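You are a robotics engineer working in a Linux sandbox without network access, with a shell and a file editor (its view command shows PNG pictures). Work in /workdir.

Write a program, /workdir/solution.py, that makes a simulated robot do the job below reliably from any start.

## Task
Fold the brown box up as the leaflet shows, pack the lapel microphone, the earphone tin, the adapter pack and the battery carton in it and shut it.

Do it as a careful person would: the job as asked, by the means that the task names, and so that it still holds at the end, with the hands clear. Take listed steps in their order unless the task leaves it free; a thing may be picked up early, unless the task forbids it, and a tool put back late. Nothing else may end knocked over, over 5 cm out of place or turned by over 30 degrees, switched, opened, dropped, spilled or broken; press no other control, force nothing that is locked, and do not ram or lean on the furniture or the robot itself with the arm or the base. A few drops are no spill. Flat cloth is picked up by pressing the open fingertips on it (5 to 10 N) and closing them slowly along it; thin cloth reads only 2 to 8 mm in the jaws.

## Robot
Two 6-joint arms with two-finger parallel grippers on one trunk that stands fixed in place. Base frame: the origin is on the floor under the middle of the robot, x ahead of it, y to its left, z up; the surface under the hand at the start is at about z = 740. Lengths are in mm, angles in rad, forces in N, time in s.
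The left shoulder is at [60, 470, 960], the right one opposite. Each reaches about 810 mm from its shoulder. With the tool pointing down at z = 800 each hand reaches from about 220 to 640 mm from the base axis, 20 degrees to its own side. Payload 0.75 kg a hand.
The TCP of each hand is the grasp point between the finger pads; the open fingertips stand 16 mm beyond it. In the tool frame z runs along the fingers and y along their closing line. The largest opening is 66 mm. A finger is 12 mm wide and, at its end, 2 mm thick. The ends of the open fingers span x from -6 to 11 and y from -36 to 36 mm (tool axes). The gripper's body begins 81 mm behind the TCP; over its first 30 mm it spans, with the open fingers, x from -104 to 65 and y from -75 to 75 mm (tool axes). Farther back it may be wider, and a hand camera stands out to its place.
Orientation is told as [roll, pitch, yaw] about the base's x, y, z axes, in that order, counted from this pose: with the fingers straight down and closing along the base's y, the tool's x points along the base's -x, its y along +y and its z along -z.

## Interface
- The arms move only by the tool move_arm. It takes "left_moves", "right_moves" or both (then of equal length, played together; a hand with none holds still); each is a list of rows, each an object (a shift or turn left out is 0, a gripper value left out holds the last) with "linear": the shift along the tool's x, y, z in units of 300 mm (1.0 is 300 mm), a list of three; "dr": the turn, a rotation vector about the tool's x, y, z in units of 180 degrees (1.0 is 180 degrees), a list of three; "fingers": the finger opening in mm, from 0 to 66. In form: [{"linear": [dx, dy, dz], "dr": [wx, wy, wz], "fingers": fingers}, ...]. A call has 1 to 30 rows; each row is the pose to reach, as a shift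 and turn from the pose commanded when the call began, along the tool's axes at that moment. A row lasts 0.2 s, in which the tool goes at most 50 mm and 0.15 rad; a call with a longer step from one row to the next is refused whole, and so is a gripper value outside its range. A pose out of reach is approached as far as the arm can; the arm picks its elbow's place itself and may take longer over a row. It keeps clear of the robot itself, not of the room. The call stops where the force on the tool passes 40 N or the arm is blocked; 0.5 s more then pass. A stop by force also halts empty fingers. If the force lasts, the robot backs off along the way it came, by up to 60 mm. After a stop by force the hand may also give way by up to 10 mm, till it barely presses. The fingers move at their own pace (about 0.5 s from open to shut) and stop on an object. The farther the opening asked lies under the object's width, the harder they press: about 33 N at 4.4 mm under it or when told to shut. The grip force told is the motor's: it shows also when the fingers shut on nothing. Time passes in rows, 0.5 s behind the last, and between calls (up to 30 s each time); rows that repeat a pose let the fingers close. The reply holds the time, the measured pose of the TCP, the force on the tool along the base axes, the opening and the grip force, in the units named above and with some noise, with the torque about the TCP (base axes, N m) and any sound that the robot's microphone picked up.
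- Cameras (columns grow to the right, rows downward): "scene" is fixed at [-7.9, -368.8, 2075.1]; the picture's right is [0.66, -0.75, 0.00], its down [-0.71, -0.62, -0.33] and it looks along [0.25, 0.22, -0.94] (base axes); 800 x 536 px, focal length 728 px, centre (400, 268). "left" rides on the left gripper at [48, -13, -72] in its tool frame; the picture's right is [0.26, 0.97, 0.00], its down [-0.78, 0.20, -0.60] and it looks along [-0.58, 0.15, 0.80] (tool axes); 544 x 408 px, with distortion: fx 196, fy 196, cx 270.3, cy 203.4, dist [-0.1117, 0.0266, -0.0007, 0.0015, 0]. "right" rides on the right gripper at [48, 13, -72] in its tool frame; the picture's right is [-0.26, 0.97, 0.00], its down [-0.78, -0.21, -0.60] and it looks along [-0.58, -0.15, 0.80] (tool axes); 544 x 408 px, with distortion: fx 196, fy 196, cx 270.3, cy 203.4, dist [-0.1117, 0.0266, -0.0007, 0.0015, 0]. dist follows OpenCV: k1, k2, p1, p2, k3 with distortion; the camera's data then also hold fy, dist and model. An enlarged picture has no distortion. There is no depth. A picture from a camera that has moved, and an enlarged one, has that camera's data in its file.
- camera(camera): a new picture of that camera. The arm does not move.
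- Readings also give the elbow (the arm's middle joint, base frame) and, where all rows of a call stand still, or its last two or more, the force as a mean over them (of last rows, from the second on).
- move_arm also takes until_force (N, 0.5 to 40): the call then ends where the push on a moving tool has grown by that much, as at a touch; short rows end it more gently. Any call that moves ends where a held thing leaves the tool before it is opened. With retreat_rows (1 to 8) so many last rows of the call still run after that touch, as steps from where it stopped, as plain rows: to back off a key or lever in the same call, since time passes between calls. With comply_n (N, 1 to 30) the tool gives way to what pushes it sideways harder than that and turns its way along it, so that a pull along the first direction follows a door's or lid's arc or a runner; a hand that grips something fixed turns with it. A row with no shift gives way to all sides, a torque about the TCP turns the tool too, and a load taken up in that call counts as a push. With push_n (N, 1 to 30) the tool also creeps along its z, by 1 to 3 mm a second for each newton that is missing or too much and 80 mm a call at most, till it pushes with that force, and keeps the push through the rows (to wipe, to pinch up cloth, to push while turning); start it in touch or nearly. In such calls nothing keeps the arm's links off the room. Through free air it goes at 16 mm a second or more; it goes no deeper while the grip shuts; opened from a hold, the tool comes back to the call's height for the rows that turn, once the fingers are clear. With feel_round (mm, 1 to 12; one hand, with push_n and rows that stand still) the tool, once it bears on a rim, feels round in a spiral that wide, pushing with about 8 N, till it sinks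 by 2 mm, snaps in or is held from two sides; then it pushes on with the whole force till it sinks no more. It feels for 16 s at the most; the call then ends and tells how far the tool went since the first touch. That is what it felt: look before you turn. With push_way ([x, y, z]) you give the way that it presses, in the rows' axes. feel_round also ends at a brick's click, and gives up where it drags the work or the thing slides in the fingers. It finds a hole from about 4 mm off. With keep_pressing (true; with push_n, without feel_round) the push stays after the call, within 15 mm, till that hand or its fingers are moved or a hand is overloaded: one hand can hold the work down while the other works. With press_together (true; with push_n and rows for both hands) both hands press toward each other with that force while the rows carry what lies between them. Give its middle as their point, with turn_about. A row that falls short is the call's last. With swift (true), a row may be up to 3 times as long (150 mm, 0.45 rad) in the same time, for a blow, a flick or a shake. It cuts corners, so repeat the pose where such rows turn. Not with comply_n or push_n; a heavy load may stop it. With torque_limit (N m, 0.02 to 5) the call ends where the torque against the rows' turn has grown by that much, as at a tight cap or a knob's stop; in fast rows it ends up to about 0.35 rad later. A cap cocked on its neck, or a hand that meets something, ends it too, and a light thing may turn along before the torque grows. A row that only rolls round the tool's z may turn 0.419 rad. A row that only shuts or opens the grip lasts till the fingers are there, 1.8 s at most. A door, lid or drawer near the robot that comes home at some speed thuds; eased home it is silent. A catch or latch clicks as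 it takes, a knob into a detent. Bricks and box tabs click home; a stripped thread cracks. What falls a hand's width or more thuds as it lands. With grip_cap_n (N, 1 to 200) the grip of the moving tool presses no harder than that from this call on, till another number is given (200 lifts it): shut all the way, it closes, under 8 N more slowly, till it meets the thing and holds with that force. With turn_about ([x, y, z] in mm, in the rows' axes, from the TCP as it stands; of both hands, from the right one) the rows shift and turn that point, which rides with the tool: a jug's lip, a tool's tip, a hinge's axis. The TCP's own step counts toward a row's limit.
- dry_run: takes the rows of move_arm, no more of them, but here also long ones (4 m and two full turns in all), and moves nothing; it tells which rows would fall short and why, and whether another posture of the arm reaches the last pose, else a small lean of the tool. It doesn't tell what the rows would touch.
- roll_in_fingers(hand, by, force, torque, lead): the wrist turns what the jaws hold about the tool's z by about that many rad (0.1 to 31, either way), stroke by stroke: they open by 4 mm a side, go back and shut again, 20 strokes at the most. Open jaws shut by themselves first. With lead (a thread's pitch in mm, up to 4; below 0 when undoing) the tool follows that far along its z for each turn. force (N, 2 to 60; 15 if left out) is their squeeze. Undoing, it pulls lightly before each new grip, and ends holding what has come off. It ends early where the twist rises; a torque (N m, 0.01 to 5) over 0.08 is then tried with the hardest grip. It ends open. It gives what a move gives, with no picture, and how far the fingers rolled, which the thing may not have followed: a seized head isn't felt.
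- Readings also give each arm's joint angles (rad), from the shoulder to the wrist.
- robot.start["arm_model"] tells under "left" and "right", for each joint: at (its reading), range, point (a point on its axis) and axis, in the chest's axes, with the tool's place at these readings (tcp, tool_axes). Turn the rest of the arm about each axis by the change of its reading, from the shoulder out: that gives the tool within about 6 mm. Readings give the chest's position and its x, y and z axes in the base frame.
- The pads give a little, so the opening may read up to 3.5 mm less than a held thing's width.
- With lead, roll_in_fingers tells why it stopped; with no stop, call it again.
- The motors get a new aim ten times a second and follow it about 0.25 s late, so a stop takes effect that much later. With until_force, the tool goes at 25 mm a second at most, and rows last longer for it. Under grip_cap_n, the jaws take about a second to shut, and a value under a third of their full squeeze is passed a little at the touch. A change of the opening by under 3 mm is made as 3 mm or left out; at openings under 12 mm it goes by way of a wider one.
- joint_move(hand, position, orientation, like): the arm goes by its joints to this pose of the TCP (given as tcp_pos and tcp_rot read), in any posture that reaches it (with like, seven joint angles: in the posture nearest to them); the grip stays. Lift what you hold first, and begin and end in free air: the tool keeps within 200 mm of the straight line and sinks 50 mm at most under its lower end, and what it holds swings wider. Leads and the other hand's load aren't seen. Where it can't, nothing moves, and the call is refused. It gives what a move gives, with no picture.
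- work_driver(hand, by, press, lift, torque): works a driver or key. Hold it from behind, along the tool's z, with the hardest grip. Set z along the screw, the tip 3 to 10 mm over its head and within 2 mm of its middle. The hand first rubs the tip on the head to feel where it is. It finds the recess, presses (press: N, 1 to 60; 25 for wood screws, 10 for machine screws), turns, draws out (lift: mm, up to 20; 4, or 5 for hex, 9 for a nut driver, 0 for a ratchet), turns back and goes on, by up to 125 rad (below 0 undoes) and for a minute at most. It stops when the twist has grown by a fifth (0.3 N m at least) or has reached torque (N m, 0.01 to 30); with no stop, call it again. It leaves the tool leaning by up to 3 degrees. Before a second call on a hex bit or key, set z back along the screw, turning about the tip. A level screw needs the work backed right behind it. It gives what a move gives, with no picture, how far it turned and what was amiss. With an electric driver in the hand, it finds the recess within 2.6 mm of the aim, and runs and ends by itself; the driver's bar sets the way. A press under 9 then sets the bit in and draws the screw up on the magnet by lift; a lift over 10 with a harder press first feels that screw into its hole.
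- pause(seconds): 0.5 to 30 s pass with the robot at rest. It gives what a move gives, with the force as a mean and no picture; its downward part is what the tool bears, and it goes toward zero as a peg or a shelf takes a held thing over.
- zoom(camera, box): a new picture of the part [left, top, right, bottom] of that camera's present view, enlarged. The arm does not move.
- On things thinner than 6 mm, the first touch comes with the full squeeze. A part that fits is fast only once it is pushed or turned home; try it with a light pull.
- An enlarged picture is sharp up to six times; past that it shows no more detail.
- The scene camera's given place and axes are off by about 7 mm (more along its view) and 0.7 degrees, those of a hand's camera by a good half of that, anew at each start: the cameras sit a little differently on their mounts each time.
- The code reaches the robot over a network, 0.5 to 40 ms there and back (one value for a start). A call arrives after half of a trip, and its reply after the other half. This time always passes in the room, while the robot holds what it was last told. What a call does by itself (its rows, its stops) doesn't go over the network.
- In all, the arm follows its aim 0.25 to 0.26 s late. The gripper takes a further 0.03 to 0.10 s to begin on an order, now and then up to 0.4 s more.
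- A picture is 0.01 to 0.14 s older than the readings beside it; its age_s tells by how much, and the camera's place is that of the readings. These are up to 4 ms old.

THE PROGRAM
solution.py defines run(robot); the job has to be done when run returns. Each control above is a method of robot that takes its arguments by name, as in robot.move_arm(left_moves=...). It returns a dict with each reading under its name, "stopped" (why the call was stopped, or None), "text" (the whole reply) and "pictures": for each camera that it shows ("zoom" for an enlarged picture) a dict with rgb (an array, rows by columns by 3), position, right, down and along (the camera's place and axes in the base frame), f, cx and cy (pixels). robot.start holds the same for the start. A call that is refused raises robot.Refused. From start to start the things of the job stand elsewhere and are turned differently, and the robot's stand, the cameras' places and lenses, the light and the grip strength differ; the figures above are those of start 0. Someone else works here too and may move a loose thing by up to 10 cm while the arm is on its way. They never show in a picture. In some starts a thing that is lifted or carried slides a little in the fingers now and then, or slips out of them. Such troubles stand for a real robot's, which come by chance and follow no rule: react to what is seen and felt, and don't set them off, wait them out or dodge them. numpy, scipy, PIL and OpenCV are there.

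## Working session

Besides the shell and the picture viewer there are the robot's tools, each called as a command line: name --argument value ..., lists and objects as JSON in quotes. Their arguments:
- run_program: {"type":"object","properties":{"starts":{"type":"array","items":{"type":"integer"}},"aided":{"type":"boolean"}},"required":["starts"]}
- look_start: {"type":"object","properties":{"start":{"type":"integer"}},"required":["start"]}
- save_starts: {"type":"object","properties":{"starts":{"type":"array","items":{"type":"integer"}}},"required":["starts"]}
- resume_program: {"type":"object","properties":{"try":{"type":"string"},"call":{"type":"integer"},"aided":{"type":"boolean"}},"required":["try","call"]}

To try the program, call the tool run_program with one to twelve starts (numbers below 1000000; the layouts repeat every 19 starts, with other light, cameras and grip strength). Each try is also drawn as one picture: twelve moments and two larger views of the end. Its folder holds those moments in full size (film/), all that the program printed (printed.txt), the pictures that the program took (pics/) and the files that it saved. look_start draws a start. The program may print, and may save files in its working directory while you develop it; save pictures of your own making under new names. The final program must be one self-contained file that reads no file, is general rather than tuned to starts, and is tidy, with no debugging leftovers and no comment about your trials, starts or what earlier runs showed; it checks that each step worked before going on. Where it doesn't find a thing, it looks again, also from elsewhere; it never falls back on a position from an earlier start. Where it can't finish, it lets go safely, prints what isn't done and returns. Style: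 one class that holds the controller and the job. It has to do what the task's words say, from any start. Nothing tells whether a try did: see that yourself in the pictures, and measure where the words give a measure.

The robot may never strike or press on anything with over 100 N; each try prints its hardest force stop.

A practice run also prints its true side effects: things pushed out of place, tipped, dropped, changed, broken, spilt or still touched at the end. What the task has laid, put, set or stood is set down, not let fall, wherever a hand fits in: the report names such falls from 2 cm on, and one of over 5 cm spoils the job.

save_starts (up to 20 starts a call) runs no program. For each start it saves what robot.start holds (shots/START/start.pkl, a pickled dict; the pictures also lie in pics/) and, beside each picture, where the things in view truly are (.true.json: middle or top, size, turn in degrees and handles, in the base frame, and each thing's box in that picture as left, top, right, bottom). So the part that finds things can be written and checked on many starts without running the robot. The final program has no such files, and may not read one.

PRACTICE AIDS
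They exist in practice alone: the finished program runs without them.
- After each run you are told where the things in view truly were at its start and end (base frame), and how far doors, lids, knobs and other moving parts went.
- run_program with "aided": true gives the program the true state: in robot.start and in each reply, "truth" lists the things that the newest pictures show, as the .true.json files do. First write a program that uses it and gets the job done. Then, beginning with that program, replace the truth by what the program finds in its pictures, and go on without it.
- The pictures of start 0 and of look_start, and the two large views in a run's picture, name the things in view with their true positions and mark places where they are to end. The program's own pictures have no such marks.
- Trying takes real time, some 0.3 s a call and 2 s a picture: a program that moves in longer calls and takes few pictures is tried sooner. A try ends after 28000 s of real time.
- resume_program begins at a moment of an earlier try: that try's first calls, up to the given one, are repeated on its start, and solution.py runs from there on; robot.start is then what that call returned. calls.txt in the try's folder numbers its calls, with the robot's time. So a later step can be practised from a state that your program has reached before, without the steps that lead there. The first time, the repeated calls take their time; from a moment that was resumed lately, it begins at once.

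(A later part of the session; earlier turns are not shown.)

```bash
cd /workdir && cat src/d_fold.py
```

```text
    # -------- holding the blank

    def crease(self, panel, along=0.0):
        """A crease's frame in the room, as the panel it hangs on stands now."""
        return self.box @ folded(self.angle)[PANELS[panel][0]] @ crease_of(panel) @ shift([0, along, 0])

    def room(self, tip):
        """How far a hand's body is from the table, the robot's stand and the leaflet, which leans back."""
        x, y, z = carry(tip, HAND).T
        foot, slope = self.leaflet
        return min((z - TABLE).min(), np.maximum(x - STAND[0], z - STAND[1]).min(), (foot + slope * y + 0.55 * (z - TABLE) - x).min())

    def easiest(self, hand, plan, choices):
        """The first choice for which the arm goes comfortably and clear through all the plan's poses."""
        margins = []
        for choice in choices:
            margins.append(min(min(ease(hand, T), self.room(T) - 10) for T in plan(choice)))
            if margins[-1] >= 0:
                break
        print("  easiest", hand, choices[int(np.argmax(margins))], np.round(max(margins), 1))
        return choices[int(np.argmax(margins))]

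    def on_card(self, x, y, lean, heading, roll=0, z=CARD):
        """Pose with the lowest corner of the shut fingertips at a place of the box frame."""
        R = aim(lean, heading, heading + roll)
        return self.box @ pose(R, [x, y, z]) @ shift([HALF_TIP, 2, 0] * np.clip(10 * R[2], -1, 1))

    def press(self, force, **tips):
        """Sets shut fingertips down on the card and presses it on the table."""
        self.swing(fingers={h: 0 for h in tips}, **{h: shift([0, 0, 110]) @ T for h, T in tips.items()})
        self.check_box()
        self.glide(**{h: shift([0, 0, 10]) @ T for h, T in tips.items()})
        self.glide(speed=25, **tips)
        self.lean_on(**{h: [0, 0, -force] for h in tips})
        self.check_box()

    def hold(self, hand, x, y, lean, heading, roll=0, force=12):
        """One hand holds the box down while the other works."""
        def plan(style):
            return [shift([0, 0, z]) @ self.on_card(x, y, *style, roll) for z in (0, 110)]

        styles = [(lean + more, heading - turn * np.sign(heading)) for more in (0, 2, 4, 6) for turn in (0, 8)]
        self.press(force, **{hand: plan(self.easiest(hand, plan, styles))[0]})
        self.holder = hand

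    def let_go(self, *hands):
        """Lifts hands off the box, once the others are out of the way, and parks them."""
        for other in set(HANDS) - set(hands):
            self.park(other)
        self.holder = None
        self.lean_on(**{h: [0, 0, 0] for h in hands})
        self.glide(**{h: shift([0, 0, 110]) @ self.target(h) for h in hands})
        self.park()

    def park(self, *hands):
        self.swing(**{h: PARKED[h] for h in hands or HANDS})

    def slide(self, goal):
        """Slides the box to a pose with one hand on its lid and one on its floor."""
        motion, tips = goal @ inv(self.box), {}
        for hand, x, y, heading, roll in [("left", 0, 250, -45, 0), ("right", -30, -10, 75, 180)]:
            def plan(lean):
                return [shift([0, 0, z]) @ M @ self.on_card(x, y, lean, heading, roll) for M in (np.eye(4), motion) for z in (0, 110)]

            tips[hand] = plan(self.easiest(hand, plan, range(12, 40, 3)))[0]
        self.press(6, **tips)
        tips = {h: shift((self.tip(h) - T)[:3, 3] * [1, 1, 0]) @ T for h, T in tips.items()}
        self.lean_on(**{h: 3 * unit((motion @ T - T)[:3, 3] + 1e-6) + [0, 0, -6] for h, T in tips.items()})
        self.glide(speed=40, **{h: [blend(self.box, goal, f) @ inv(self.box) @ T for f in (0.5, 1)] for h, T in tips.items()})
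        for _ in range(5):
            self.note("left", f"slid {self.push['left'].round()}"), self.note("right", f"slid {self.push['right'].round()}")
            if max(np.linalg.norm((self.tip(h) - self.target(h))[:2, 3]) for h in HANDS) < 2.5:
                break
            self.lean_on(**{h: [*self.firmer(h, 14, [1, 1, 0])[:2], -6] for h in HANDS})
        self.box = goal
        self.let_go(*HANDS)

    # -------- folding

    def jaws(self, frame, side, tilt, skew):
        """Tool axes with the jaws across a crease: `side` (1 or -1) says which finger is the outer
        one, `tilt` leans the fingers toward the free edge and `skew` along the crease (degrees)."""
        upright = np.column_stack([[0, side, 0], [side, 0, 0], [0, 0, -1]])
        return frame[:3, :3] @ ry(-np.radians(tilt)) @ rx(np.radians(skew)) @ upright

    def finger_at(self, frame, side, tilt, skew, out, up, offset):
        """Pose with the lower corner of a fingertip, `offset` mm outward of the jaws' middle, at a
        place across a crease."""
        R = self.jaws(frame, side, tilt, skew)
        return pose(R, carry(frame, [out, 0, up])) @ shift([np.sign(R[2, 0]) * HALF_TIP * min(abs(skew) / 3, 1), -side * offset, 0])

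    def astride(self, frame, side, skew, inner, outer):
        """Pose and opening with the inner and the outer fingertip at places (out, up) across a crease."""
        out, up = np.subtract(outer, inner)
        opening = np.hypot(out, up)
        return self.finger_at(frame, side, np.degrees(np.arctan2(up, out)), skew, *inner, -opening / 2), opening

    def prise(self, hand, frame, width, upto=36, back=12.5):
        """Raises a flat panel: one fingertip presses behind the crease, the other grips the panel's
        edge, and the hand rolls over the first. A short roll eases the edge off the table; the
        next then has a lower and safer hold."""
        def rolled(angle, style):
            side, first, last = style
            a = np.radians(angle)
            edge = (width * np.cos(a), width * np.sin(a) - CARD / 2 + 0.3) if angle else (66 - back, -CARD / 2 + 0.3)
            return self.astride(frame, side, first + (last - first) * angle / upto, (-back, CARD / 2), edge)[0]

        skews = range(-40, 41, 10)
        styles = sorted(((side, a, b) for side in (1, -1) for a in skews for b in skews),
                        key=lambda k: 2 * abs(k[1]) + abs(k[1] - k[2]) + 8 * self.turned_in(hand, rolled(0, (k[0], 0, 0))))
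        style = self.easiest(hand, lambda k: [shift([0, 0, 70]) @ rolled(0, k)] + [rolled(a, k) for a in np.linspace(0, upto, 6)], styles)
        start, eased = rolled(0, style), False
        self.swing(fingers={hand: 66}, **{hand: shift([0, 0, 70]) @ start})
        for _ in range(4):
            self.glide(fingers={hand: 66}, **{hand: shift([0, 0, 9]) @ start})
            self.glide(speed=15, **{hand: shift([0, 0, 3]) @ start})
            self.settle(hand)
            self.glide(speed=15, **{hand: start})
            self.lean_on(**{hand: [0, 0, -12]})
            self.grip(hand, 0, grip_cap_n=12 if eased else 14)
            self.lean_on(**{hand: [0, 0, -16] - (2 if eased else 5) * frame[:3, 0]})
            self.note(hand, f"shut {self.reply[hand + '_wrist_force']}", frame)
            push = self.push[hand] - [0, 0, np.clip(30 - self.reply[hand + "_wrist_force"][2], 0, 6)]
            poses = [rolled(a, style) for a in np.arange(upto if eased else 15, 0, -4)[::-1]]
            self.glide(speed=40, push={hand: [push] * len(poses)}, **{hand: poses})
            self.note(hand, f"rolled {self.reply[hand + '_wrist_force']}", frame)
            self.wait(7)
            opening = self.reply[hand + "_gripper_width"]
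            self.send({hand: [self.wanted[hand]] * 2}, {hand: min(opening + 7, 66)}, {hand: [[0, 0, -5], [0, 0, 0]]}, grip_cap_n=200)
            self.note(hand, "open", frame)
            held = opening > 0.7 * width
            self.glide(**{hand: shift([0, 0, 12 if held and not eased else 80]) @ self.target(hand)})
            if held and eased:
                return True
            eased = held
            if not held:
                self.check_box()
        return False

    def turned_in(self, hand, tip):
        """How much a hand's small camera faces away from its own shoulder, from -1 to 1."""
        return tip[:3, 0] @ unit(tip[:3, 3] - SHOULDER[hand])

    def standing(self, panel, angles):
        """A panel's frame in the room (as its crease's, but turned with it) if some folds were at these angles."""
        return self.box @ folded({**self.angle, **angles})[panel] @ crease_of(panel)

    def behind(self, panel, angles, R, finger, out, along):
        """Where the tip of a finger (1 or -1) is when it lies `out` and `along` from a panel's
        crease and the finger touches the panel's outside; R holds the tool's axes."""
        frame = self.standing(panel, angles)
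        points = (FINGER * [1, finger, 1]) @ R.T @ frame[:3, :3] + [out, along, 0]
        corners = carry(inv(crease_of(panel)), [(x, y, 0) for x, y in PANELS[panel][3]])
        over = (points[:, 0] <= corners[:, 0].max()) & (points[:, 1] >= corners[:, 1].min()) & (points[:, 1] <= corners[:, 1].max())
        return carry(frame, [out, along, -CARD / 2 - points[over, 2].max(initial=0)])

    def wait(self, seconds):
        self.take(self.robot.pause(seconds=seconds))

    def under(self, crease, panel, angles, R, finger, overlap):
        """Where the tip of a finger (1 or -1) is when it touches a raised panel from outside,
        `overlap` mm from the free edge; R holds the tool's axes."""
        root, _, edge = face = carry(inv(crease) @ self.standing(panel, angles), [[f * width_of(panel), 0, -CARD / 2] for f in (0, 0.5, 1)])
        points = (FINGER * [1, finger, 1]) @ R.T @ crease[:3, :3]
        low = max(edge[2] - overlap * (1 if edge[0] > root[0] else unit(edge - root)[2]), 1.0)
        up = low - points[:, 2].min()
        points = points[up + points[:, 2] < max(edge[2], low) + 1.5]
        return carry(crease, [(np.interp(up + points[:, 2], face[:, 2], face[:, 0]) - points[:, 0]).max(), 0, up])

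    def hook(self, hand, crease, panel, stages, styles, seconds, force=11):
        """Gets the outer fingertip under a raised panel's edge, takes the panel through stages of
        fold angles, holds it at the last and lets it come back."""
        gap = carry(inv(crease) @ self.standing(panel, stages[0]), [width_of(panel), 0, -CARD / 2])[2]

        def hooked(stage, style):
            side, first, skew = style
            R = self.jaws(crease, side, np.interp(sum(stage.values()), [30, 90], [first, -15]), skew)
            overlap = np.interp(sum(stage.values()), [30, 65], [min(gap - 1, 16), 16])
            return pose(R, self.under(crease, panel, stage, R, side, overlap)) @ shift([0, -33 * side, 0])

        def path(style):
            poses = [hooked(stage, style) for stage in stages]
            beside = shift(9 * crease[:3, 0]) @ poses[0]
            bite = [shift(-d * crease[:3, 0]) @ T for d, T in zip((2, 2.5, 2), poses)]
            return [shift([0, 0, 80]) @ beside, beside] + bite + poses[3:]

        above, beside, *poses = path(self.easiest(hand, path, styles))
        self.swing(fingers={hand: 66}, **{hand: above})
        self.glide(**{hand: shift([0, 0, 5]) @ beside})
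        self.glide(speed=15, **{hand: beside})
        self.settle(hand, tries=2)
        self.note(hand, "beside", crease)
        self.frame = crease
        self.follow(hand, poses)
        self.insist(hand, force, 2.0, 5)
        self.wait(seconds)
        self.note(hand, "held", crease)
        back = [T for T, stage in zip(poses, stages) if sum(stage.values()) > 0.45 * sum(stages[-1].values())][::-1]
        self.glide(speed=60, push={hand: [0, 0, 0]}, **{hand: back + [shift(8 * crease[:3, 0]) @ back[-1]]})
        self.note(hand, "back", crease)
        self.glide(**{hand: shift([0, 0, 80]) @ self.target(hand)})

    def fold_over(self, panel, along, upto, styles):
        """Takes a raised panel so far over that it comes back to the angle wanted."""
        start = self.angle[panel]
        stages = [{panel: a} for a in (start, start + 10, *np.arange(upto, start + 18, -16)[::-1])]
        self.hook("left", self.crease(panel, along), panel, stages, styles, 8, 22)
        self.angle[panel] = 0.63 * (upto - 9)

    def fold_ear(self, end, which, upto=146):
        """Sweeps an ear in with the outer fingertip, then takes it on with the inner one and
        squeezes it toward its side."""
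        panel, side, hand = f"{end} {which} ear", end + " side", "right" if which == "front" else "left"
        wall, start, outer = self.standing(side, {}), self.angle[panel], ENDS[end] * -MIRROR[hand]
        along = -7 * np.sign(self.crease(panel)[2, 1])
        outward, away = self.crease(side)[:3, 0], self.crease(panel)[:3, 0]

        def sweeping(angle, style):
            R = self.jaws(self.crease(side), outer, *style)
            return pose(R, self.behind(panel, {panel: angle}, R, outer, 40, along)) @ shift([0, -33 * outer, 0])

        def squeezing(angle, style):
            """The hand's pose and opening."""
            R = self.jaws(self.crease(side), outer, *style)
            inner = self.behind(panel, {panel: angle}, R, -outer, 40, along)
            to_wall = (inner - self.behind(side, {}, R, outer, 22, 0)) @ wall[:3, 2] / -(outer * R[:, 1] @ wall[:3, 2])
            opening = np.clip(to_wall + np.interp(angle, [100, 125], [14, 0]), 0, 66)
            return pose(R, inner) @ shift([0, outer * opening / 2, 0]), opening

        styles = [(tilt, -outer * skew) for tilt in (0, 6, 12, 18, 24, 30) for skew in (28, 34, 40)]
        first = self.easiest(hand, lambda k: [shift([0, 0, 70] + 16 * outward) @ sweeping(start, k), sweeping(45, k), sweeping(100, k)], styles)
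        second = self.easiest(hand, lambda k: [squeezing(a, k)[0] for a in (35, 90, upto)], styles)
        beside = shift(16 * outward) @ sweeping(start, first)
        self.swing(fingers={hand: 66}, **{hand: shift([0, 0, 70]) @ beside})
        self.glide(**{hand: beside})
        self.settle(hand)
        self.note(hand, "behind")
        self.glide(speed=40, **{hand: [sweeping(a, first) for a in np.linspace(start, 50, 5)]})
        self.note(hand, "50")
        self.glide(speed=40, **{hand: [sweeping(a, first) for a in np.linspace(60, 100, 5)]})
        self.note(hand, "swept")
        again, opening = squeezing(35, second)
        self.glide(**{hand: [shift(35 * away) @ sweeping(60, first)]})
        self.glide(fingers={hand: opening}, **{hand: [shift(25 * away) @ again, again]})
        self.note(hand, "again")
        poses, openings = zip(*[squeezing(a, second) for a in np.linspace(40, upto, 12)])
        self.glide(speed=40, fingers={hand: openings}, **{hand: list(poses)})
        self.note(hand, f"squeezed {openings[-1]:.1f}")
        self.wait(10)
        self.note(hand, "held")
        poses, openings = zip(*[squeezing(a, second) for a in np.linspace(upto - 12, 65, 6)])
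        self.glide(speed=60, fingers={hand: openings}, **{hand: list(poses)})
        self.note(hand, "back")
        self.glide(**{hand: shift([0, 0, 70]) @ self.target(hand)})
        self.angle[panel] = 86.0

    def either_way(self, hand, frame, skews):
        """Ways to set the jaws across a crease, first those with the small camera toward the shoulder."""
        sides = sorted((1, -1), key=lambda side: self.turned_in(hand, pose(self.jaws(frame, side, 0, 0), frame[:3, 3])))
        return [(side, skew) for skew in skews for side in sides]

    def raise_front_wall(self):
        """Takes the front wall up against the ears by its raised edge, then pushes on close above
        the wall top, so that the crease under that gives and not the one over it."""
        hand, crease = "right", self.crease("front wall", -40)
        rest = np.array([self.angle[p] for p in FRONT])
        rising = [(rest, 40 if rest[0] < 20 else 24)]
        rising += [([a, rest[1] + b, rest[2] + b], out) for a, b, out in
                   [(3, 2, 38), (10, 4, 35), (22, 6, 31), (42, 6, 24), (66, 6, 20), (90, 6, 18)] if a > rest[0] + 1]
        bending = [((90, top, 22), out) for top, out in [(20, 18), (40, 17), (60, 15), (80, 12)]]

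        def pushing(stage, out, style):
            side, tilt, skew = style
            R = self.jaws(crease, side, tilt, skew)
            tip = self.behind("inner wall", dict(zip(FRONT, stage)), R, side, out, -40)
            return pose(R, np.maximum(tip, [-np.inf, -np.inf, TABLE + 1 + HALF_TIP * abs(R[2, 0])])) @ shift([0, -33 * side, 0])

        styles = [(side, tilt, skew) for tilt in (-40, -34) for side, skew in self.either_way(hand, crease, (0, 10, -10, 20))]
        style = self.easiest(hand, lambda k: [pushing(*stage, k) for stage in rising + bending], styles)
        poses = [pushing(*stage, style) for stage in rising + bending]
        beside = shift(14 * crease[:3, 0]) @ poses[0]
        self.swing(fingers={hand: 66}, **{hand: shift([0, 0, 60]) @ beside})
        self.glide(**{hand: shift([0, 0, 5]) @ beside})
        self.glide(speed=15, **{hand: beside})
        self.settle(hand, tries=2)
        self.frame = crease
        self.note(hand, "beside", crease)
        self.follow(hand, poses[:len(rising)])
        for T in poses[len(rising):]:
            self.follow(hand, [T], limit=22)
            self.insist(hand, 22, 4.0)
        self.wait(6)
        self.note(hand, "held", crease)
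        self.glide(speed=60, push={hand: [0, 0, 0]}, **{hand: [shift([0, 0, 15] + 15 * crease[:3, 0]) @ poses[-1], shift([0, 0, 25] + 70 * crease[:3, 0]) @ poses[-1]]})
        self.note(hand, "back", crease)
        self.angle.update(zip(FRONT, (51, 43, 13)))

    def roll_front_wall(self):
        """One fingertip rolls the inner wall over the ears while the other backs the front wall;
        then the two take a low hold and squeeze the tabs over their slots."""
        hand, crease = "right", self.crease("front wall", -50)

        def outside(panel, angles, out):
            return carry(inv(crease) @ self.standing(panel, angles), [out, 0, -CARD / 2])[::2]

        def rolling(front, top, inner, style):
            """The hand's pose and opening."""
            side, skew = style
            angles, curl = dict(zip(FRONT, (front, top, inner))), top + inner
            if curl >= 90 and front > 70:
                return self.astride(crease, side, skew, outside("inner wall", angles, np.interp(curl, [90, 180], [35, 31])),
                                    outside("front wall", angles, np.interp(curl, [90, 180], [30, 18])))
            R = self.jaws(crease, side, -38, skew)
            return pose(R, self.behind("inner wall", angles, R, -side, 33, -50)) @ shift([0, side * 25, 0]), 50

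        rest = np.array([self.angle[p] for p in FRONT])
        stages = [rest] + [np.maximum(rest, stage) for stage in ROLL if sum(stage) > rest.sum() + 8]
        style = self.easiest(hand, lambda k: [rolling(*stage, k)[0] for stage in stages], self.either_way(hand, crease, (10, 5, 0, 15, -10, 20, -20)))
        poses, openings = zip(*[rolling(*stage, style) for stage in stages])
        beside = shift(12 * crease[:3, 0]) @ poses[0]
        self.swing(fingers={hand: openings[0]}, **{hand: shift(20 * crease[:3, 0] + [0, 0, 40]) @ beside})
        self.glide(**{hand: beside})
        self.note(hand, "before", crease)
        self.frame = crease
        self.follow(hand, poses, openings)
        low, openings = zip(*[self.astride(crease, style[0], 18, (-w, 4), (1.4, 4)) for w in (27, 20, 14, 8)])
        self.glide(speed=30, fingers={hand: 28}, push={hand: [0, 0, 0]}, **{hand: shift([0, 0, 18]) @ low[0]})
        self.follow(hand, [low[0]])
        self.follow(hand, low[1:], openings[1:])
        self.grip(hand, 0)
        self.note(hand, "shut", crease)
        for lift in (4, 8, 11):
            if self.reply[hand + "_gripper_width"] > 9.5:
                self.glide(speed=15, **{hand: shift([0, 0, lift]) @ low[-1]})
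                self.note(hand, f"up {lift}", crease)
        for tilt in (0, 6, 12):
            if "click" not in self.sounds:
                self.glide(speed=15, **{hand: shift([0, 0, -2]) @ self.finger_at(crease, style[0], tilt, 18, -3.3, 4, 0)})
                self.note(hand, f"down {tilt}", crease)
        self.wait(5)
        self.note(hand, "held", crease)
        self.grip(hand, 50)
        self.note(hand, "open", crease)
        self.glide(push={hand: [0, 0, 0]}, **{hand: shift([0, 0, 90]) @ low[-1]})
```

```bash
cd /workdir && cat src/e_goods.py src/e_lid.py src/f_job.py src/dev.py
```

```text
    # -------- the goods

    def grasp(self, name, lean, out, flip):
        """Pose of the fingertips on a thing, in its own frame, with the jaws across its short side."""
        R = ry(-np.radians(out)) @ rx(np.radians(lean)) @ rz(flip * np.pi / 2) @ DOWN
        return pose(R, [0, 0, 7]) @ shift([0, 0, 0]) @ shift(R.T @ [0, 6 * np.tan(np.radians(lean)), 0])

    def pack(self, name):
        hand, (length, width, height), spot = "right", GOODS[name][0], GOODS[name][1]
        here, there = self.goods[name], self.box @ shift([*spot, CARD])
        most = 40 if spot[1] > 0 else 22
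        styles = [(lean, out, flip) for out in (0, 4, 8, 12) for lean in range(0, most, 4) for flip in (1, -1)]
        style = self.easiest(hand, lambda k: [shift([0, 0, z]) @ T @ self.grasp(name, *k) for T in (here, there) for z in (0, 65)], styles)
        pick, place = here @ self.grasp(name, *style), there @ self.grasp(name, *style)
        self.swing(fingers={hand: min(width + 18, 66)}, **{hand: shift([0, 0, 70]) @ pick})
        self.hover_note(hand, name)
        self.glide(**{hand: shift([0, 0, 22]) @ pick})
        self.settle(hand)
        self.glide(speed=40, **{hand: pick})
        self.settle(hand, tries=1)
        self.note(hand, "at " + name)
        print("  grip", self.grip(hand, 0, grip_cap_n=25))
        self.glide(speed=80, **{hand: [shift([0, 0, 62]) @ pick, shift([0, 0, 63]) @ place, shift([0, 0, 8]) @ place]})
        self.settle(hand, tries=2)
        self.glide(speed=20, **{hand: shift([0, 0, -1]) @ place})
        self.note(hand, "down")
        self.grip(hand, min(width + 10, 66), grip_cap_n=200)
        self.glide(**{hand: shift([0, 0, 75]) @ place})

    # -------- the lid

    def lift_lid(self, upto=46):
        """Takes the near wing by its faces and lifts the lid and the back wall off the table."""
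        hand = "left"

        def pinching(angle, style):
            place = carry(self.standing("near wing", {"back wall": angle}), [24, -18, 0])
            return pose(self.box[:3, :3] @ aim(*style), place)

        angles = np.linspace(self.angle["back wall"], upto, 8)
        style = self.easiest(hand, lambda k: [pinching(a, k) for a in angles], [(lean, 0, roll) for lean in (0, 6) for roll in (90, -90)])
        poses = [pinching(a, style) for a in angles]
        self.swing(fingers={hand: 30}, **{hand: shift([0, 0, 70]) @ poses[0]})
        self.glide(**{hand: poses[0]})
        self.settle(hand)
        self.grip(hand, 0, grip_cap_n=12)
        self.note(hand, "pinched")
        for T in poses[1:]:
            self.glide(speed=60, **{hand: T})
            self.note(hand, "up")
        self.wait(5)
        self.glide(speed=60, **{hand: poses[:2:-1]})
        self.grip(hand, 30, grip_cap_n=200)
        self.note(hand, "open")
        self.glide(**{hand: shift([0, 0, 90]) @ poses[3]})

    def pushing(self, panel, angles, lean, out):
        """Pose with both open fingertips on a panel's outside. A lean above 0 is the left hand's, from behind the box."""
        R = self.box[:3, :3] @ aim(lean, -90, -90 * np.sign(lean))
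        return pose(R, self.behind(panel, angles, R, 1, out, 0))

    def push_lid(self, upto):
        """The left hand takes the back wall up and the lid over to an angle. Gives the poses it went through."""
        back, lid = self.angle["back wall"], self.angle["lid"]
        stages = [(a, lid) for a in np.linspace(back, 90, 6)] + [(90, a) for a in np.arange(upto, lid, -10)[::-1]]
        poses = [self.pushing("lid", {"back wall": b, "lid": a}, np.interp(a + b, [70, 154], [62, 54]), np.interp(a, [20, 64], [150, 95]))
                 for b, a in stages]
        behind = shift(-70 * poses[0][:3, 2]) @ poses[0]
        self.swing(fingers={"left": 66}, left=shift([0, 0, 70]) @ behind)
        self.glide(left=[shift([0, 0, -6]) @ T for T in (behind, poses[0])])
        self.glide(speed=80, left=poses)
        return poses

    def back_up(self, hand, wall):
        """Sets both open fingertips against a wall's outside, so that the box can't slide that way."""
        stop = self.pushing(wall, {wall: 90}, -42 * MIRROR[hand], 34)
        away = self.crease(wall)[:3, 0]
        self.glide(fingers={hand: 66}, **{hand: [shift(35 * away + [0, 0, 60]) @ stop, shift(12 * away) @ stop]})
        self.settle(hand)
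        self.glide(speed=20, **{hand: stop})
        self.note(hand, "stop")

    def shut(self):
        crease = self.crease("front wall")

        def outside(panel, angles, out):
            return carry(inv(crease) @ self.standing(panel, angles), [out, 0, -CARD / 2])[::2]

        def tucking(lid, flap, side):
            """The right hand's pose and opening with one fingertip on the lid and one on the flap."""
            angles = {"back wall": 89, "lid": lid, "flap": flap}
            return self.astride(crease, side, 0, outside("lid", angles, 144), outside("flap", angles, np.interp(lid, [70, 80], [27, 20])))

        rest = self.angle["flap"]
        stages = [(62, rest - 12), (62, rest), (62, 75), (62, 90), (62, 102), (63, 112), (67, 112), (71, 111), (75, 108), (79, 103)]
        side = self.easiest("right", lambda k: [tucking(*stage, k)[0] for stage in stages], [k for k, _ in self.either_way("right", crease, [0])])
        poses, openings = zip(*[tucking(*stage, side) for stage in stages])
        self.swing(right=shift([0, -40, 90]) @ self.pushing("front wall", {}, -42, 34))
        self.back_up("right", "front wall")
        self.push_lid(62)
        self.note("left", "over")
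        self.angle.update({"back wall": 90.0, "lid": 62.0})
        before = shift(45 * crease[:3, 0] + [0, 0, 30]) @ poses[0]
        self.glide(right=shift(50 * crease[:3, 0] + [0, 0, 50]) @ self.target("right"))
        self.swing(right=before)
        self.glide(fingers={"right": openings[0]}, right=shift([0, 0, 18]) @ poses[0])
        self.settle("right")
        self.glide(speed=30, right=poses[0])
        self.note("right", "on lid")
        self.glide(left=shift(-60 * crease[:3, 0] + [0, 0, 25]) @ self.target("left"))
        self.back_up("left", "back wall")
        self.frame = None
        self.follow("right", poses[1:6], openings[1:6], limit=8)
        self.insist("right", 8, 1.5)
        self.follow("right", poses[6:], openings[6:], limit=8)
        pressing = [(80, -28, 38), (80.5, -22, 45), (81, -10, 52), (82, 2, 56), (84, 12, 58), (88, 12, 58), (91.5, 12, 58)]
        poses = [self.finger_at(crease, side, tilt, 0, *outside("lid", {"back wall": 89, "lid": lid}, 144), -opening / 2) for lid, tilt, opening in pressing]
        self.follow("right", poses, [opening for *_, opening in pressing], limit=8)
        self.insist("right", 12, 1.5)
        self.note("right", "pressed")
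        self.wait(5)
        self.glide(left=shift(-20 * crease[:3, 0]) @ self.target("left"))
        self.angle.update({"back wall": 88.0, "lid": 92.0, "flap": 87.0})
        self.let_go(*HANDS)

    # -------- the steps

    def prise_front(self):
        self.hold("left", 0, 48, 35, -82)
        if self.prise("right", self.crease("wall top"), 52.8, upto=30, back=8):
            self.angle.update({"wall top": 2.0, "inner wall": 7.0})
        self.let_go("left")

    def prise_side(self, end):
        panel = end + " side"
        self.hold("right", 0, -115, 35, 82)
        if self.prise("left", self.crease(panel, 66 * ENDS[end]), width_of(panel), upto=36):
            self.angle[panel] = 16.0
        self.let_go("right")

    def fold_side(self, end):
        s = ENDS[end]
        self.hold("right", 0, -48, 35, 82, force=16)
        self.fold_over(end + " side", 66 * s, 160, [(s, tilt, -s * skew) for tilt in (-24, -18, -12, -6, 0) for skew in (10, 20, 30, 40)])
        self.let_go("right")

    def turn_ear_in(self, end, which):
        holder, s = ("left", 1) if which == "front" else ("right", -1)
        self.hold(holder, 0, 48 * s, 35, -82 * s)
        self.fold_ear(end, which)
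        self.let_go(holder)

    def fold_front(self, move):
        self.hold("left", -10, 48, 35, -82, force=16)
        move()
        self.let_go("left")

    def prise_rim(self, panel):
        self.hold("right", -20, -10, 32, 85, 180)
        if self.prise("left", self.crease(panel, {"near wing": -15, "far wing": 15, "flap": 0}[panel]), width_of(panel), upto=38, back=15):
            self.angle[panel] = 18.0
        self.let_go("right")

    def fold_rim(self, panel):
        spot, along, upto, skews = {"far wing": ((-15, 165), -22, 160, (-10, -20, -30, -40)),
                                    "near wing": ((0, 160), -55, 160, (10, 20, 30, 40)),
                                    "flap": ((0, 160), 0, 100, (0, 10, -10, 20, -20))}[panel]
        self.hold("right", *spot, 35, 82, 180, force=18)
        ways = self.either_way("left", self.crease(panel, along), skews)
        self.fold_over(panel, along, upto, [(side, tilt, skew) for tilt in (-24, -18, -12) for side, skew in ways])
        self.let_go("right")

    def raise_lid(self):
        self.hold("right", -20, -10, 32, 85, 180, force=14)
        self.lift_lid(56)
        self.angle["back wall"] = 19.0
        self.let_go("right")

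    def raise_back_wall(self):
        self.hold("right", -20, -10, 32, 85, 180, force=14)
        poses = self.push_lid(12)
        self.wait(4)
        self.glide(left=poses[:1:-1] + [shift([0, 60, 30]) @ poses[2]])
        self.angle["back wall"] = 37.0
        self.let_go("right")

    def until(self, done, step, what, tries=3, place=None):
        """Repeats a step, with a look after each go, till it has worked."""
        for _ in range(tries):
            if done():
                return
            if place is not None:
                self.bring_to(place, 22, 6)
            print("STEP", what, self.robot.n)
            try:
                step()
            except Upset as why:
                print("  upset:", why)
                self.back_off()
            self.see(what.replace(" ", "_"))
        if not done():
            raise GiveUp(what)

    def bring_to(self, place, mm, degrees):
        def there():
            return np.less(apart(self.box, place), (mm, np.radians(degrees))).all()

        if not there():
            self.until(lambda: np.less(apart(self.box, place), (12, 0.06)).all(), lambda: self.slide(place), "slide the box", 4)

    def back_off(self):
        self.holder = None
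        self.lean_on(**{h: [0, 0, 0] for h in HANDS})
        self.glide(**{h: shift([0, 0, max(TABLE + 130 - self.target(h)[2, 3], 0)]) @ self.target(h) for h in HANDS})
        self.park()

    def fold_tray(self, place):
        angle = self.angle
        self.bring_to(place, 12, 3.5)
        self.until(lambda: angle["inner wall"] + angle["wall top"] > 4, self.prise_front, "lift the front edge", place=place)
        for end in ENDS:
            self.until(lambda: angle[end + " side"] > 9, lambda: self.prise_side(end), f"lift the {end} side", place=place)
        for end in ENDS:
            self.until(lambda: angle[end + " side"] > 89, lambda: self.fold_side(end), f"fold the {end} side", place=place)
        for which in ("front", "back"):
            for end in ENDS:
                self.until(lambda: angle[f"{end} {which} ear"] > 75, lambda: self.turn_ear_in(end, which), f"fold the {end} {which} ear", place=place)
        self.until(lambda: angle["front wall"] > 40 and angle["wall top"] > 25, lambda: self.fold_front(self.raise_front_wall), "raise the front wall", place=place)
        self.until(lambda: sum(angle[p] for p in FRONT) > 260, lambda: self.fold_front(self.roll_front_wall), "lock the front wall", place=place)

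    def fold_lid(self, place, last):
        angle = self.angle
        self.bring_to(place, 12, 3.5)
        for panel in ("near wing", "far wing", "flap"):
            self.until(lambda: angle[panel] > 9, lambda: self.prise_rim(panel), f"lift the {panel}", place=place)
        for panel, least in (("far wing", 87), ("near wing", 87), ("flap", 48)):
            self.until(lambda: angle[panel] > least, lambda: self.fold_rim(panel), f"fold the {panel}", place=place)
        self.bring_to(last, 15, 5)
        self.until(lambda: angle["back wall"] > 12, self.raise_lid, "lift the lid")
        self.until(lambda: angle["back wall"] > 30, self.raise_back_wall, "raise the back wall")

    def places(self):
        """Where the box is to lie for folding its tray, for folding its lid and for packing."""
        edge, self.leaflet = free_strip(self.robot.camera(camera="scene")["pictures"]["scene"], self.scene_camera, self.box)
        x = max(min(430, self.leaflet[0] + 160 * self.leaflet[1] - 185), edge + 80)
        print("edge", edge, "foot", self.leaflet, "x", x)
        return shift([x, 90, TABLE]), shift([x, -55 - max(x - 430, 0), TABLE]), shift([max(x, edge + 105), -55, TABLE])

    def job(self):
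        self.find_blank()
        self.calibrate()
        self.see("flat")
        first, second, last = self.places()
        self.fold_tray(first)
        self.fold_lid(second, last)
        true_goods(self)
        for name in GOODS:
            true_goods(self)
            self.pack(name)
            self.park()
        true_goods(self)
        self.see("packed")
        self.until(lambda: self.angle["lid"] > 85 and self.angle["back wall"] > 82, self.shut, "shut the lid")

import pickle, os
from PIL import Image
np.set_printoptions(precision=2, suppress=True, linewidth=220)
LOG=[]; OWNER=[]; KNOWN={}; SHOWN={}
class Counting:
    def __init__(s, robot, n=0): s._r=robot; s.n=n; s.start=robot.start; s.Refused=robot.Refused
    def __getattr__(s, name):
        f=getattr(s._r,name)
        def call(**kw):
            s.n+=1; r=f(**kw); s.last=r; KNOWN.update(true_angles(r))
            for l in r.get('text','').split('\n'):
                if any(w in l.lower() for w in ('sound','click','thud','heard','crack')): print('SOUND',s.n,l,[k for k in r if 'sound' in k or 'hear' in k])
            if name=='move_arm' and OWNER: LOG.append((s.n,{h:OWNER[0].command[h].copy() for h in HANDS},{k:v for k,v in r.items() if k not in('text','pictures')}))
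            return r
        return call
def save(b, tag, quiet=False):
    d={k:v for k,v in b.__dict__.items() if k!='robot'}; d['reply']={k:v for k,v in b.reply.items() if k!='pictures'}
    d['KNOWN']=dict(KNOWN); d.pop('note',None)
    pickle.dump((b.robot.n,d),open(f'state_{b.robot.n}.pkl','wb')); quiet or print('== saved',tag,'call',b.robot.n,'t',b.reply['t'])
def begin(robot, state=None):
    if state is None: OWNER.append(BoxPacker(Counting(robot))); return OWNER[0]
    n,d=pickle.load(open('/workdir/runs/'+state,'rb')); b=BoxPacker.__new__(BoxPacker); b.holder=b.frame=None; b.trim={h:np.zeros(3) for h in HANDS}; b.push={h:np.zeros(3) for h in HANDS}; b.angle={p:0.0 for p in PANELS if p!='floor'}; KNOWN.update(d.pop('KNOWN',{})); b.__dict__.update(d); b.robot=Counting(robot,n); OWNER.append(b); return b
def angles(r):
    return {short(t['name']):t['now'] for t in r.get('truth',[]) if 'now' in t and abs(t['now'])>0.5}
def boxtruth(r):
    return [(t['centre'],t['yaw'],t['tilt']) for t in r.get('truth',[]) if t['name']=='brown box']
def show(b,h,tag=''):
    T=inv(b.box)@b.tip(h); W=inv(b.box)@b.target(h)
    print(tag,h[0],'tip',T[:3,3].round(1),'err',(T[:3,3]-W[:3,3]).round(1),'F',b.reply[h+'_wrist_force'],angles(b.robot.last),boxtruth(b.robot.last))
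def snap(b,tag,p=(0,0,20),w=420):
    pic=b.look_down(carry(b.box,p),w); Image.fromarray(pic['rgb']).save(f's_{b.robot.n:03d}_{tag}.png'); print('  snap',b.robot.n,tag,angles(b.robot.last),boxtruth(b.robot.last))
def hsnap(b,h,tag):
    pic,q=b.look(h); Image.fromarray(pic['rgb']).save(f's_{b.robot.n:03d}_{tag}.png'); print('  hsnap',b.robot.n,tag,angles(b.robot.last))

PIV={'left side':(-96.5,0),'left back ear':(-121.9,88.3),'back wall':(0,91.6),'left front ear':(-121.9,-88.3),'front wall':(0,-91.6),'left lid wing':(-92,227.3),'right lid wing':(92,227.3),'wall top':(0,-140.5),'lid':(0,140.5),'inner wall':(0,-147.4),'right side':(96.5,0),'right front ear':(121.9,-88.3),'right back ear':(121.9,88.3),'lid flap':(0,314)}
def true_box(r):
    T={t['name']:t for t in r['truth']}; A=[(0,0)]; Q=[T['brown box']['centre'][:2]]
    for k,v in PIV.items():
        t=T.get('brown box '+k)
        if t and abs(t['pivot'][2]-741.5)<1.6 and abs(np.hypot(*np.subtract(t['pivot'][:2],Q[0]))-np.hypot(*v))<2: A.append(v); Q.append(t['pivot'][:2])
    A=np.array(A,float); Q=np.array(Q,float); a=A-A.mean(0); q=Q-Q.mean(0)
    th=np.arctan2((a[:,0]*q[:,1]-a[:,1]*q[:,0]).sum(),(a*q).sum()) if len(A)>2 else np.radians(T['brown box']['yaw'])
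    return pose(rz(th),np.r_[Q.mean(0)-rz(th)[:2,:2]@A.mean(0),TABLE])

def short(n): return n[10:].replace('left','near').replace('right','far').replace('lid wing','wing').replace('lid flap','flap')
def live(b): return bool(getattr(b.robot,'last',{}).get('truth')) and any(t['name']=='brown box' for t in b.robot.last['truth'])
def true_angles(r): return {short(t['name']):t['now'] for t in r.get('truth',[]) if 'now' in t and t['name'].startswith('brown box')}
def note(b,h,tag,frame=None):
    if not getattr(b.robot,'last',{}).get('truth'): return
    B=b.C@true_box(b.robot.last) if live(b) else b.box
    F=B if frame is None else B@inv(b.box)@frame; w=b.reply[h+'_gripper_width']; T=inv(F)@b.tip(h); e=(inv(F)@b.tip(h)-inv(F)@b.target(h))[:3,3]
    D=inv(b.box)@B; a={k:v for k,v in KNOWN.items() if abs(v-SHOWN.get(k,b.angle[k]))>0.9}; SHOWN.update(a); tilt=[t['tilt'] for t in b.robot.last['truth'] if t['name']=='brown box']
    tips=sorted([carry(T,[0,s*w/2,0]).round().astype(int).tolist() for s in ((1,-1) if w>4 else (0,))])
    nprint(f"  [{b.robot.n}] {h[0]} {tag}",*tips,'e',e.round().astype(int),'w%.0f g%.0f'%(w,b.reply[h+'_grip_force']),a,'box',D[:2,3].round().astype(int),round(np.degrees(yaw_of(D)),1),*([f'tilt {tilt[0]}'] if tilt and tilt[0] else []),*[l for l in b.reply['text'].split('\n') if 'sound' in l.lower() or 'click' in l.lower()])
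BoxPacker.sounds=''; BoxPacker.carrying=False; BoxPacker.note=note; BoxPacker.frame=None
import builtins, sys
if os.getcwd()!='/workdir':
    _out=open('out.txt','w')
    _notes=open('notes.txt','w')
    def nprint(*a,**k): builtins.print(*a,**k,file=_notes,flush=True)
    def print(*a,**k): builtins.print(*a,**k,file=_out,flush=True); nprint(*a,**k)
else: nprint=print
def true_see(b,tag='',centre=(0,60,20),width=760):
    if isinstance(b.robot._r,tuple(globals().get('MOCKS',()))): return
    r=b.robot.camera(camera='scene'); A=KNOWN; B=true_box(r)
    pic=b.look_down(carry(b.box,centre),width)
    if not hasattr(b,'C'): b.C=b.box@inv(B)
    before=(b.box.copy(),dict(b.angle))
    b.box=b.C@B; b.angle.update(A)
    pickle.dump(dict(pic=pic,camera=b.scene_camera,box=b.box,angle=dict(b.angle),seen=list(A),before=before,joints={h:b.read_joints(h)+b.zero[h] for h in HANDS},tips={h:b.tip(h) for h in HANDS}),open(f'v_{b.robot.n:03d}_{tag}.pkl','wb')); Image.fromarray(pic['rgb']).save(f's_{b.robot.n:03d}_{tag}.png')
    print('SEE',b.robot.n,tag,b.box[:2,3].round(),round(np.degrees(yaw_of(b.box)),1),{k:v for k,v in b.angle.items() if abs(v)>0.6})
    save(b,tag,quiet=True)
BoxPacker.see=true_see

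def sync(b):
    """truth instead of a look, without moving the hands"""
    if live(b): b.box=b.C@true_box(b.robot.last); b.angle.update(KNOWN); print('SYNC',b.robot.n,b.box[:2,3].round(),round(np.degrees(yaw_of(b.box)),1),{k:v for k,v in b.angle.items() if abs(v)>0.9 and ('wing' in k or k in ('flap','lid','back wall') or b.angle['front wall']<85)})

def stop_note(b):
    r=b.reply; why=r['stopped'] or [l for l in r['text'].split('\n') if 'reach' in l]
    if 'left the tool' in str(why): nprint('  slip',b.robot.n); return
    print('STOP',b.robot.n,str(why)[:170],*[(h,np.degrees(b.read_joints(h)).round().astype(int).tolist(),r[h+'_wrist_force'],carry(inv(b.box),b.tip(h)[:3,3]).round().tolist()) for h in HANDS])
BoxPacker.stop_note=stop_note
def true_goods(b):
    if isinstance(b.robot._r,tuple(globals().get('MOCKS',()))): T=[dict(name=n,centre=c+[754],yaw=y,foot_top_z=[744]) for n,c,y in (('lapel microphone',[560,-266],-80),('earphone tin',[480,-276],-83),('adapter pack',[405,-284],-86),('battery carton',[339,-292],-79))]
    else:
        T=b.robot.camera(camera='scene')['truth']; pic=b.look_down(carry(b.box,(20,-110,20)),640)
        pickle.dump(dict(pic=pic,camera=b.scene_camera,box=b.box,angle=dict(b.angle),truth=[t for t in T if t['name'] in GOODS],C=b.C),open(f'g_{b.robot.n:03d}.pkl','wb'))
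    b.goods={t['name']:b.C@pose(rz(np.radians(t['yaw']+90)),t['centre'][:2]+[t['foot_top_z'][0]]) for t in T if t['name'] in GOODS}
    print('GOODS',{n:((inv(b.box)@G)[:3,3].round().tolist(),round(np.degrees(yaw_of(inv(b.box)@G)))) for n,G in b.goods.items()})
def true_check(b):
    if isinstance(b.robot._r,tuple(globals().get('MOCKS',()))): return
    r=b.robot.last
    if not live(b): r=b.robot.camera(camera='scene')
    B=b.C@true_box(r); d,a=apart(B,b.box)
    if b.robot.n%3==0:
        pic=b.look_down(carry(b.box,(0,60,20)),760)
        pickle.dump(dict(pic=pic,camera=b.scene_camera,box=B,angle={**b.angle,**KNOWN},before=(b.box.copy(),dict(b.angle)),joints={h:b.read_joints(h)+b.zero[h] for h in HANDS}),open(f'c_{b.robot.n:03d}.pkl','wb'))
    if d>8 or a>0.07: raise Upset(f'the box has moved by {d:.0f}')
BoxPacker.check_box=true_check

BoxPacker.leaflet=(650,0.09)

def hover_note(b,hand,name):
    if isinstance(b.robot._r,tuple(globals().get('MOCKS',()))): return
    hp,q=b.look(hand); T=b.robot.last['truth']; pic=b.look_down(b.goods[name][:3,3],300)
    pickle.dump(dict(hand=hp,hand_camera=forward(hand,q+b.zero[hand])@b.mount[hand],pic=pic,camera=b.scene_camera,name=name,truth=[t for t in T if t['name'] in GOODS],C=b.C,joints={h:b.read_joints(h)+b.zero[h] for h in HANDS}),open(f'h_{b.robot.n:03d}.pkl','wb'))
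BoxPacker.hover_note=hover_note
```

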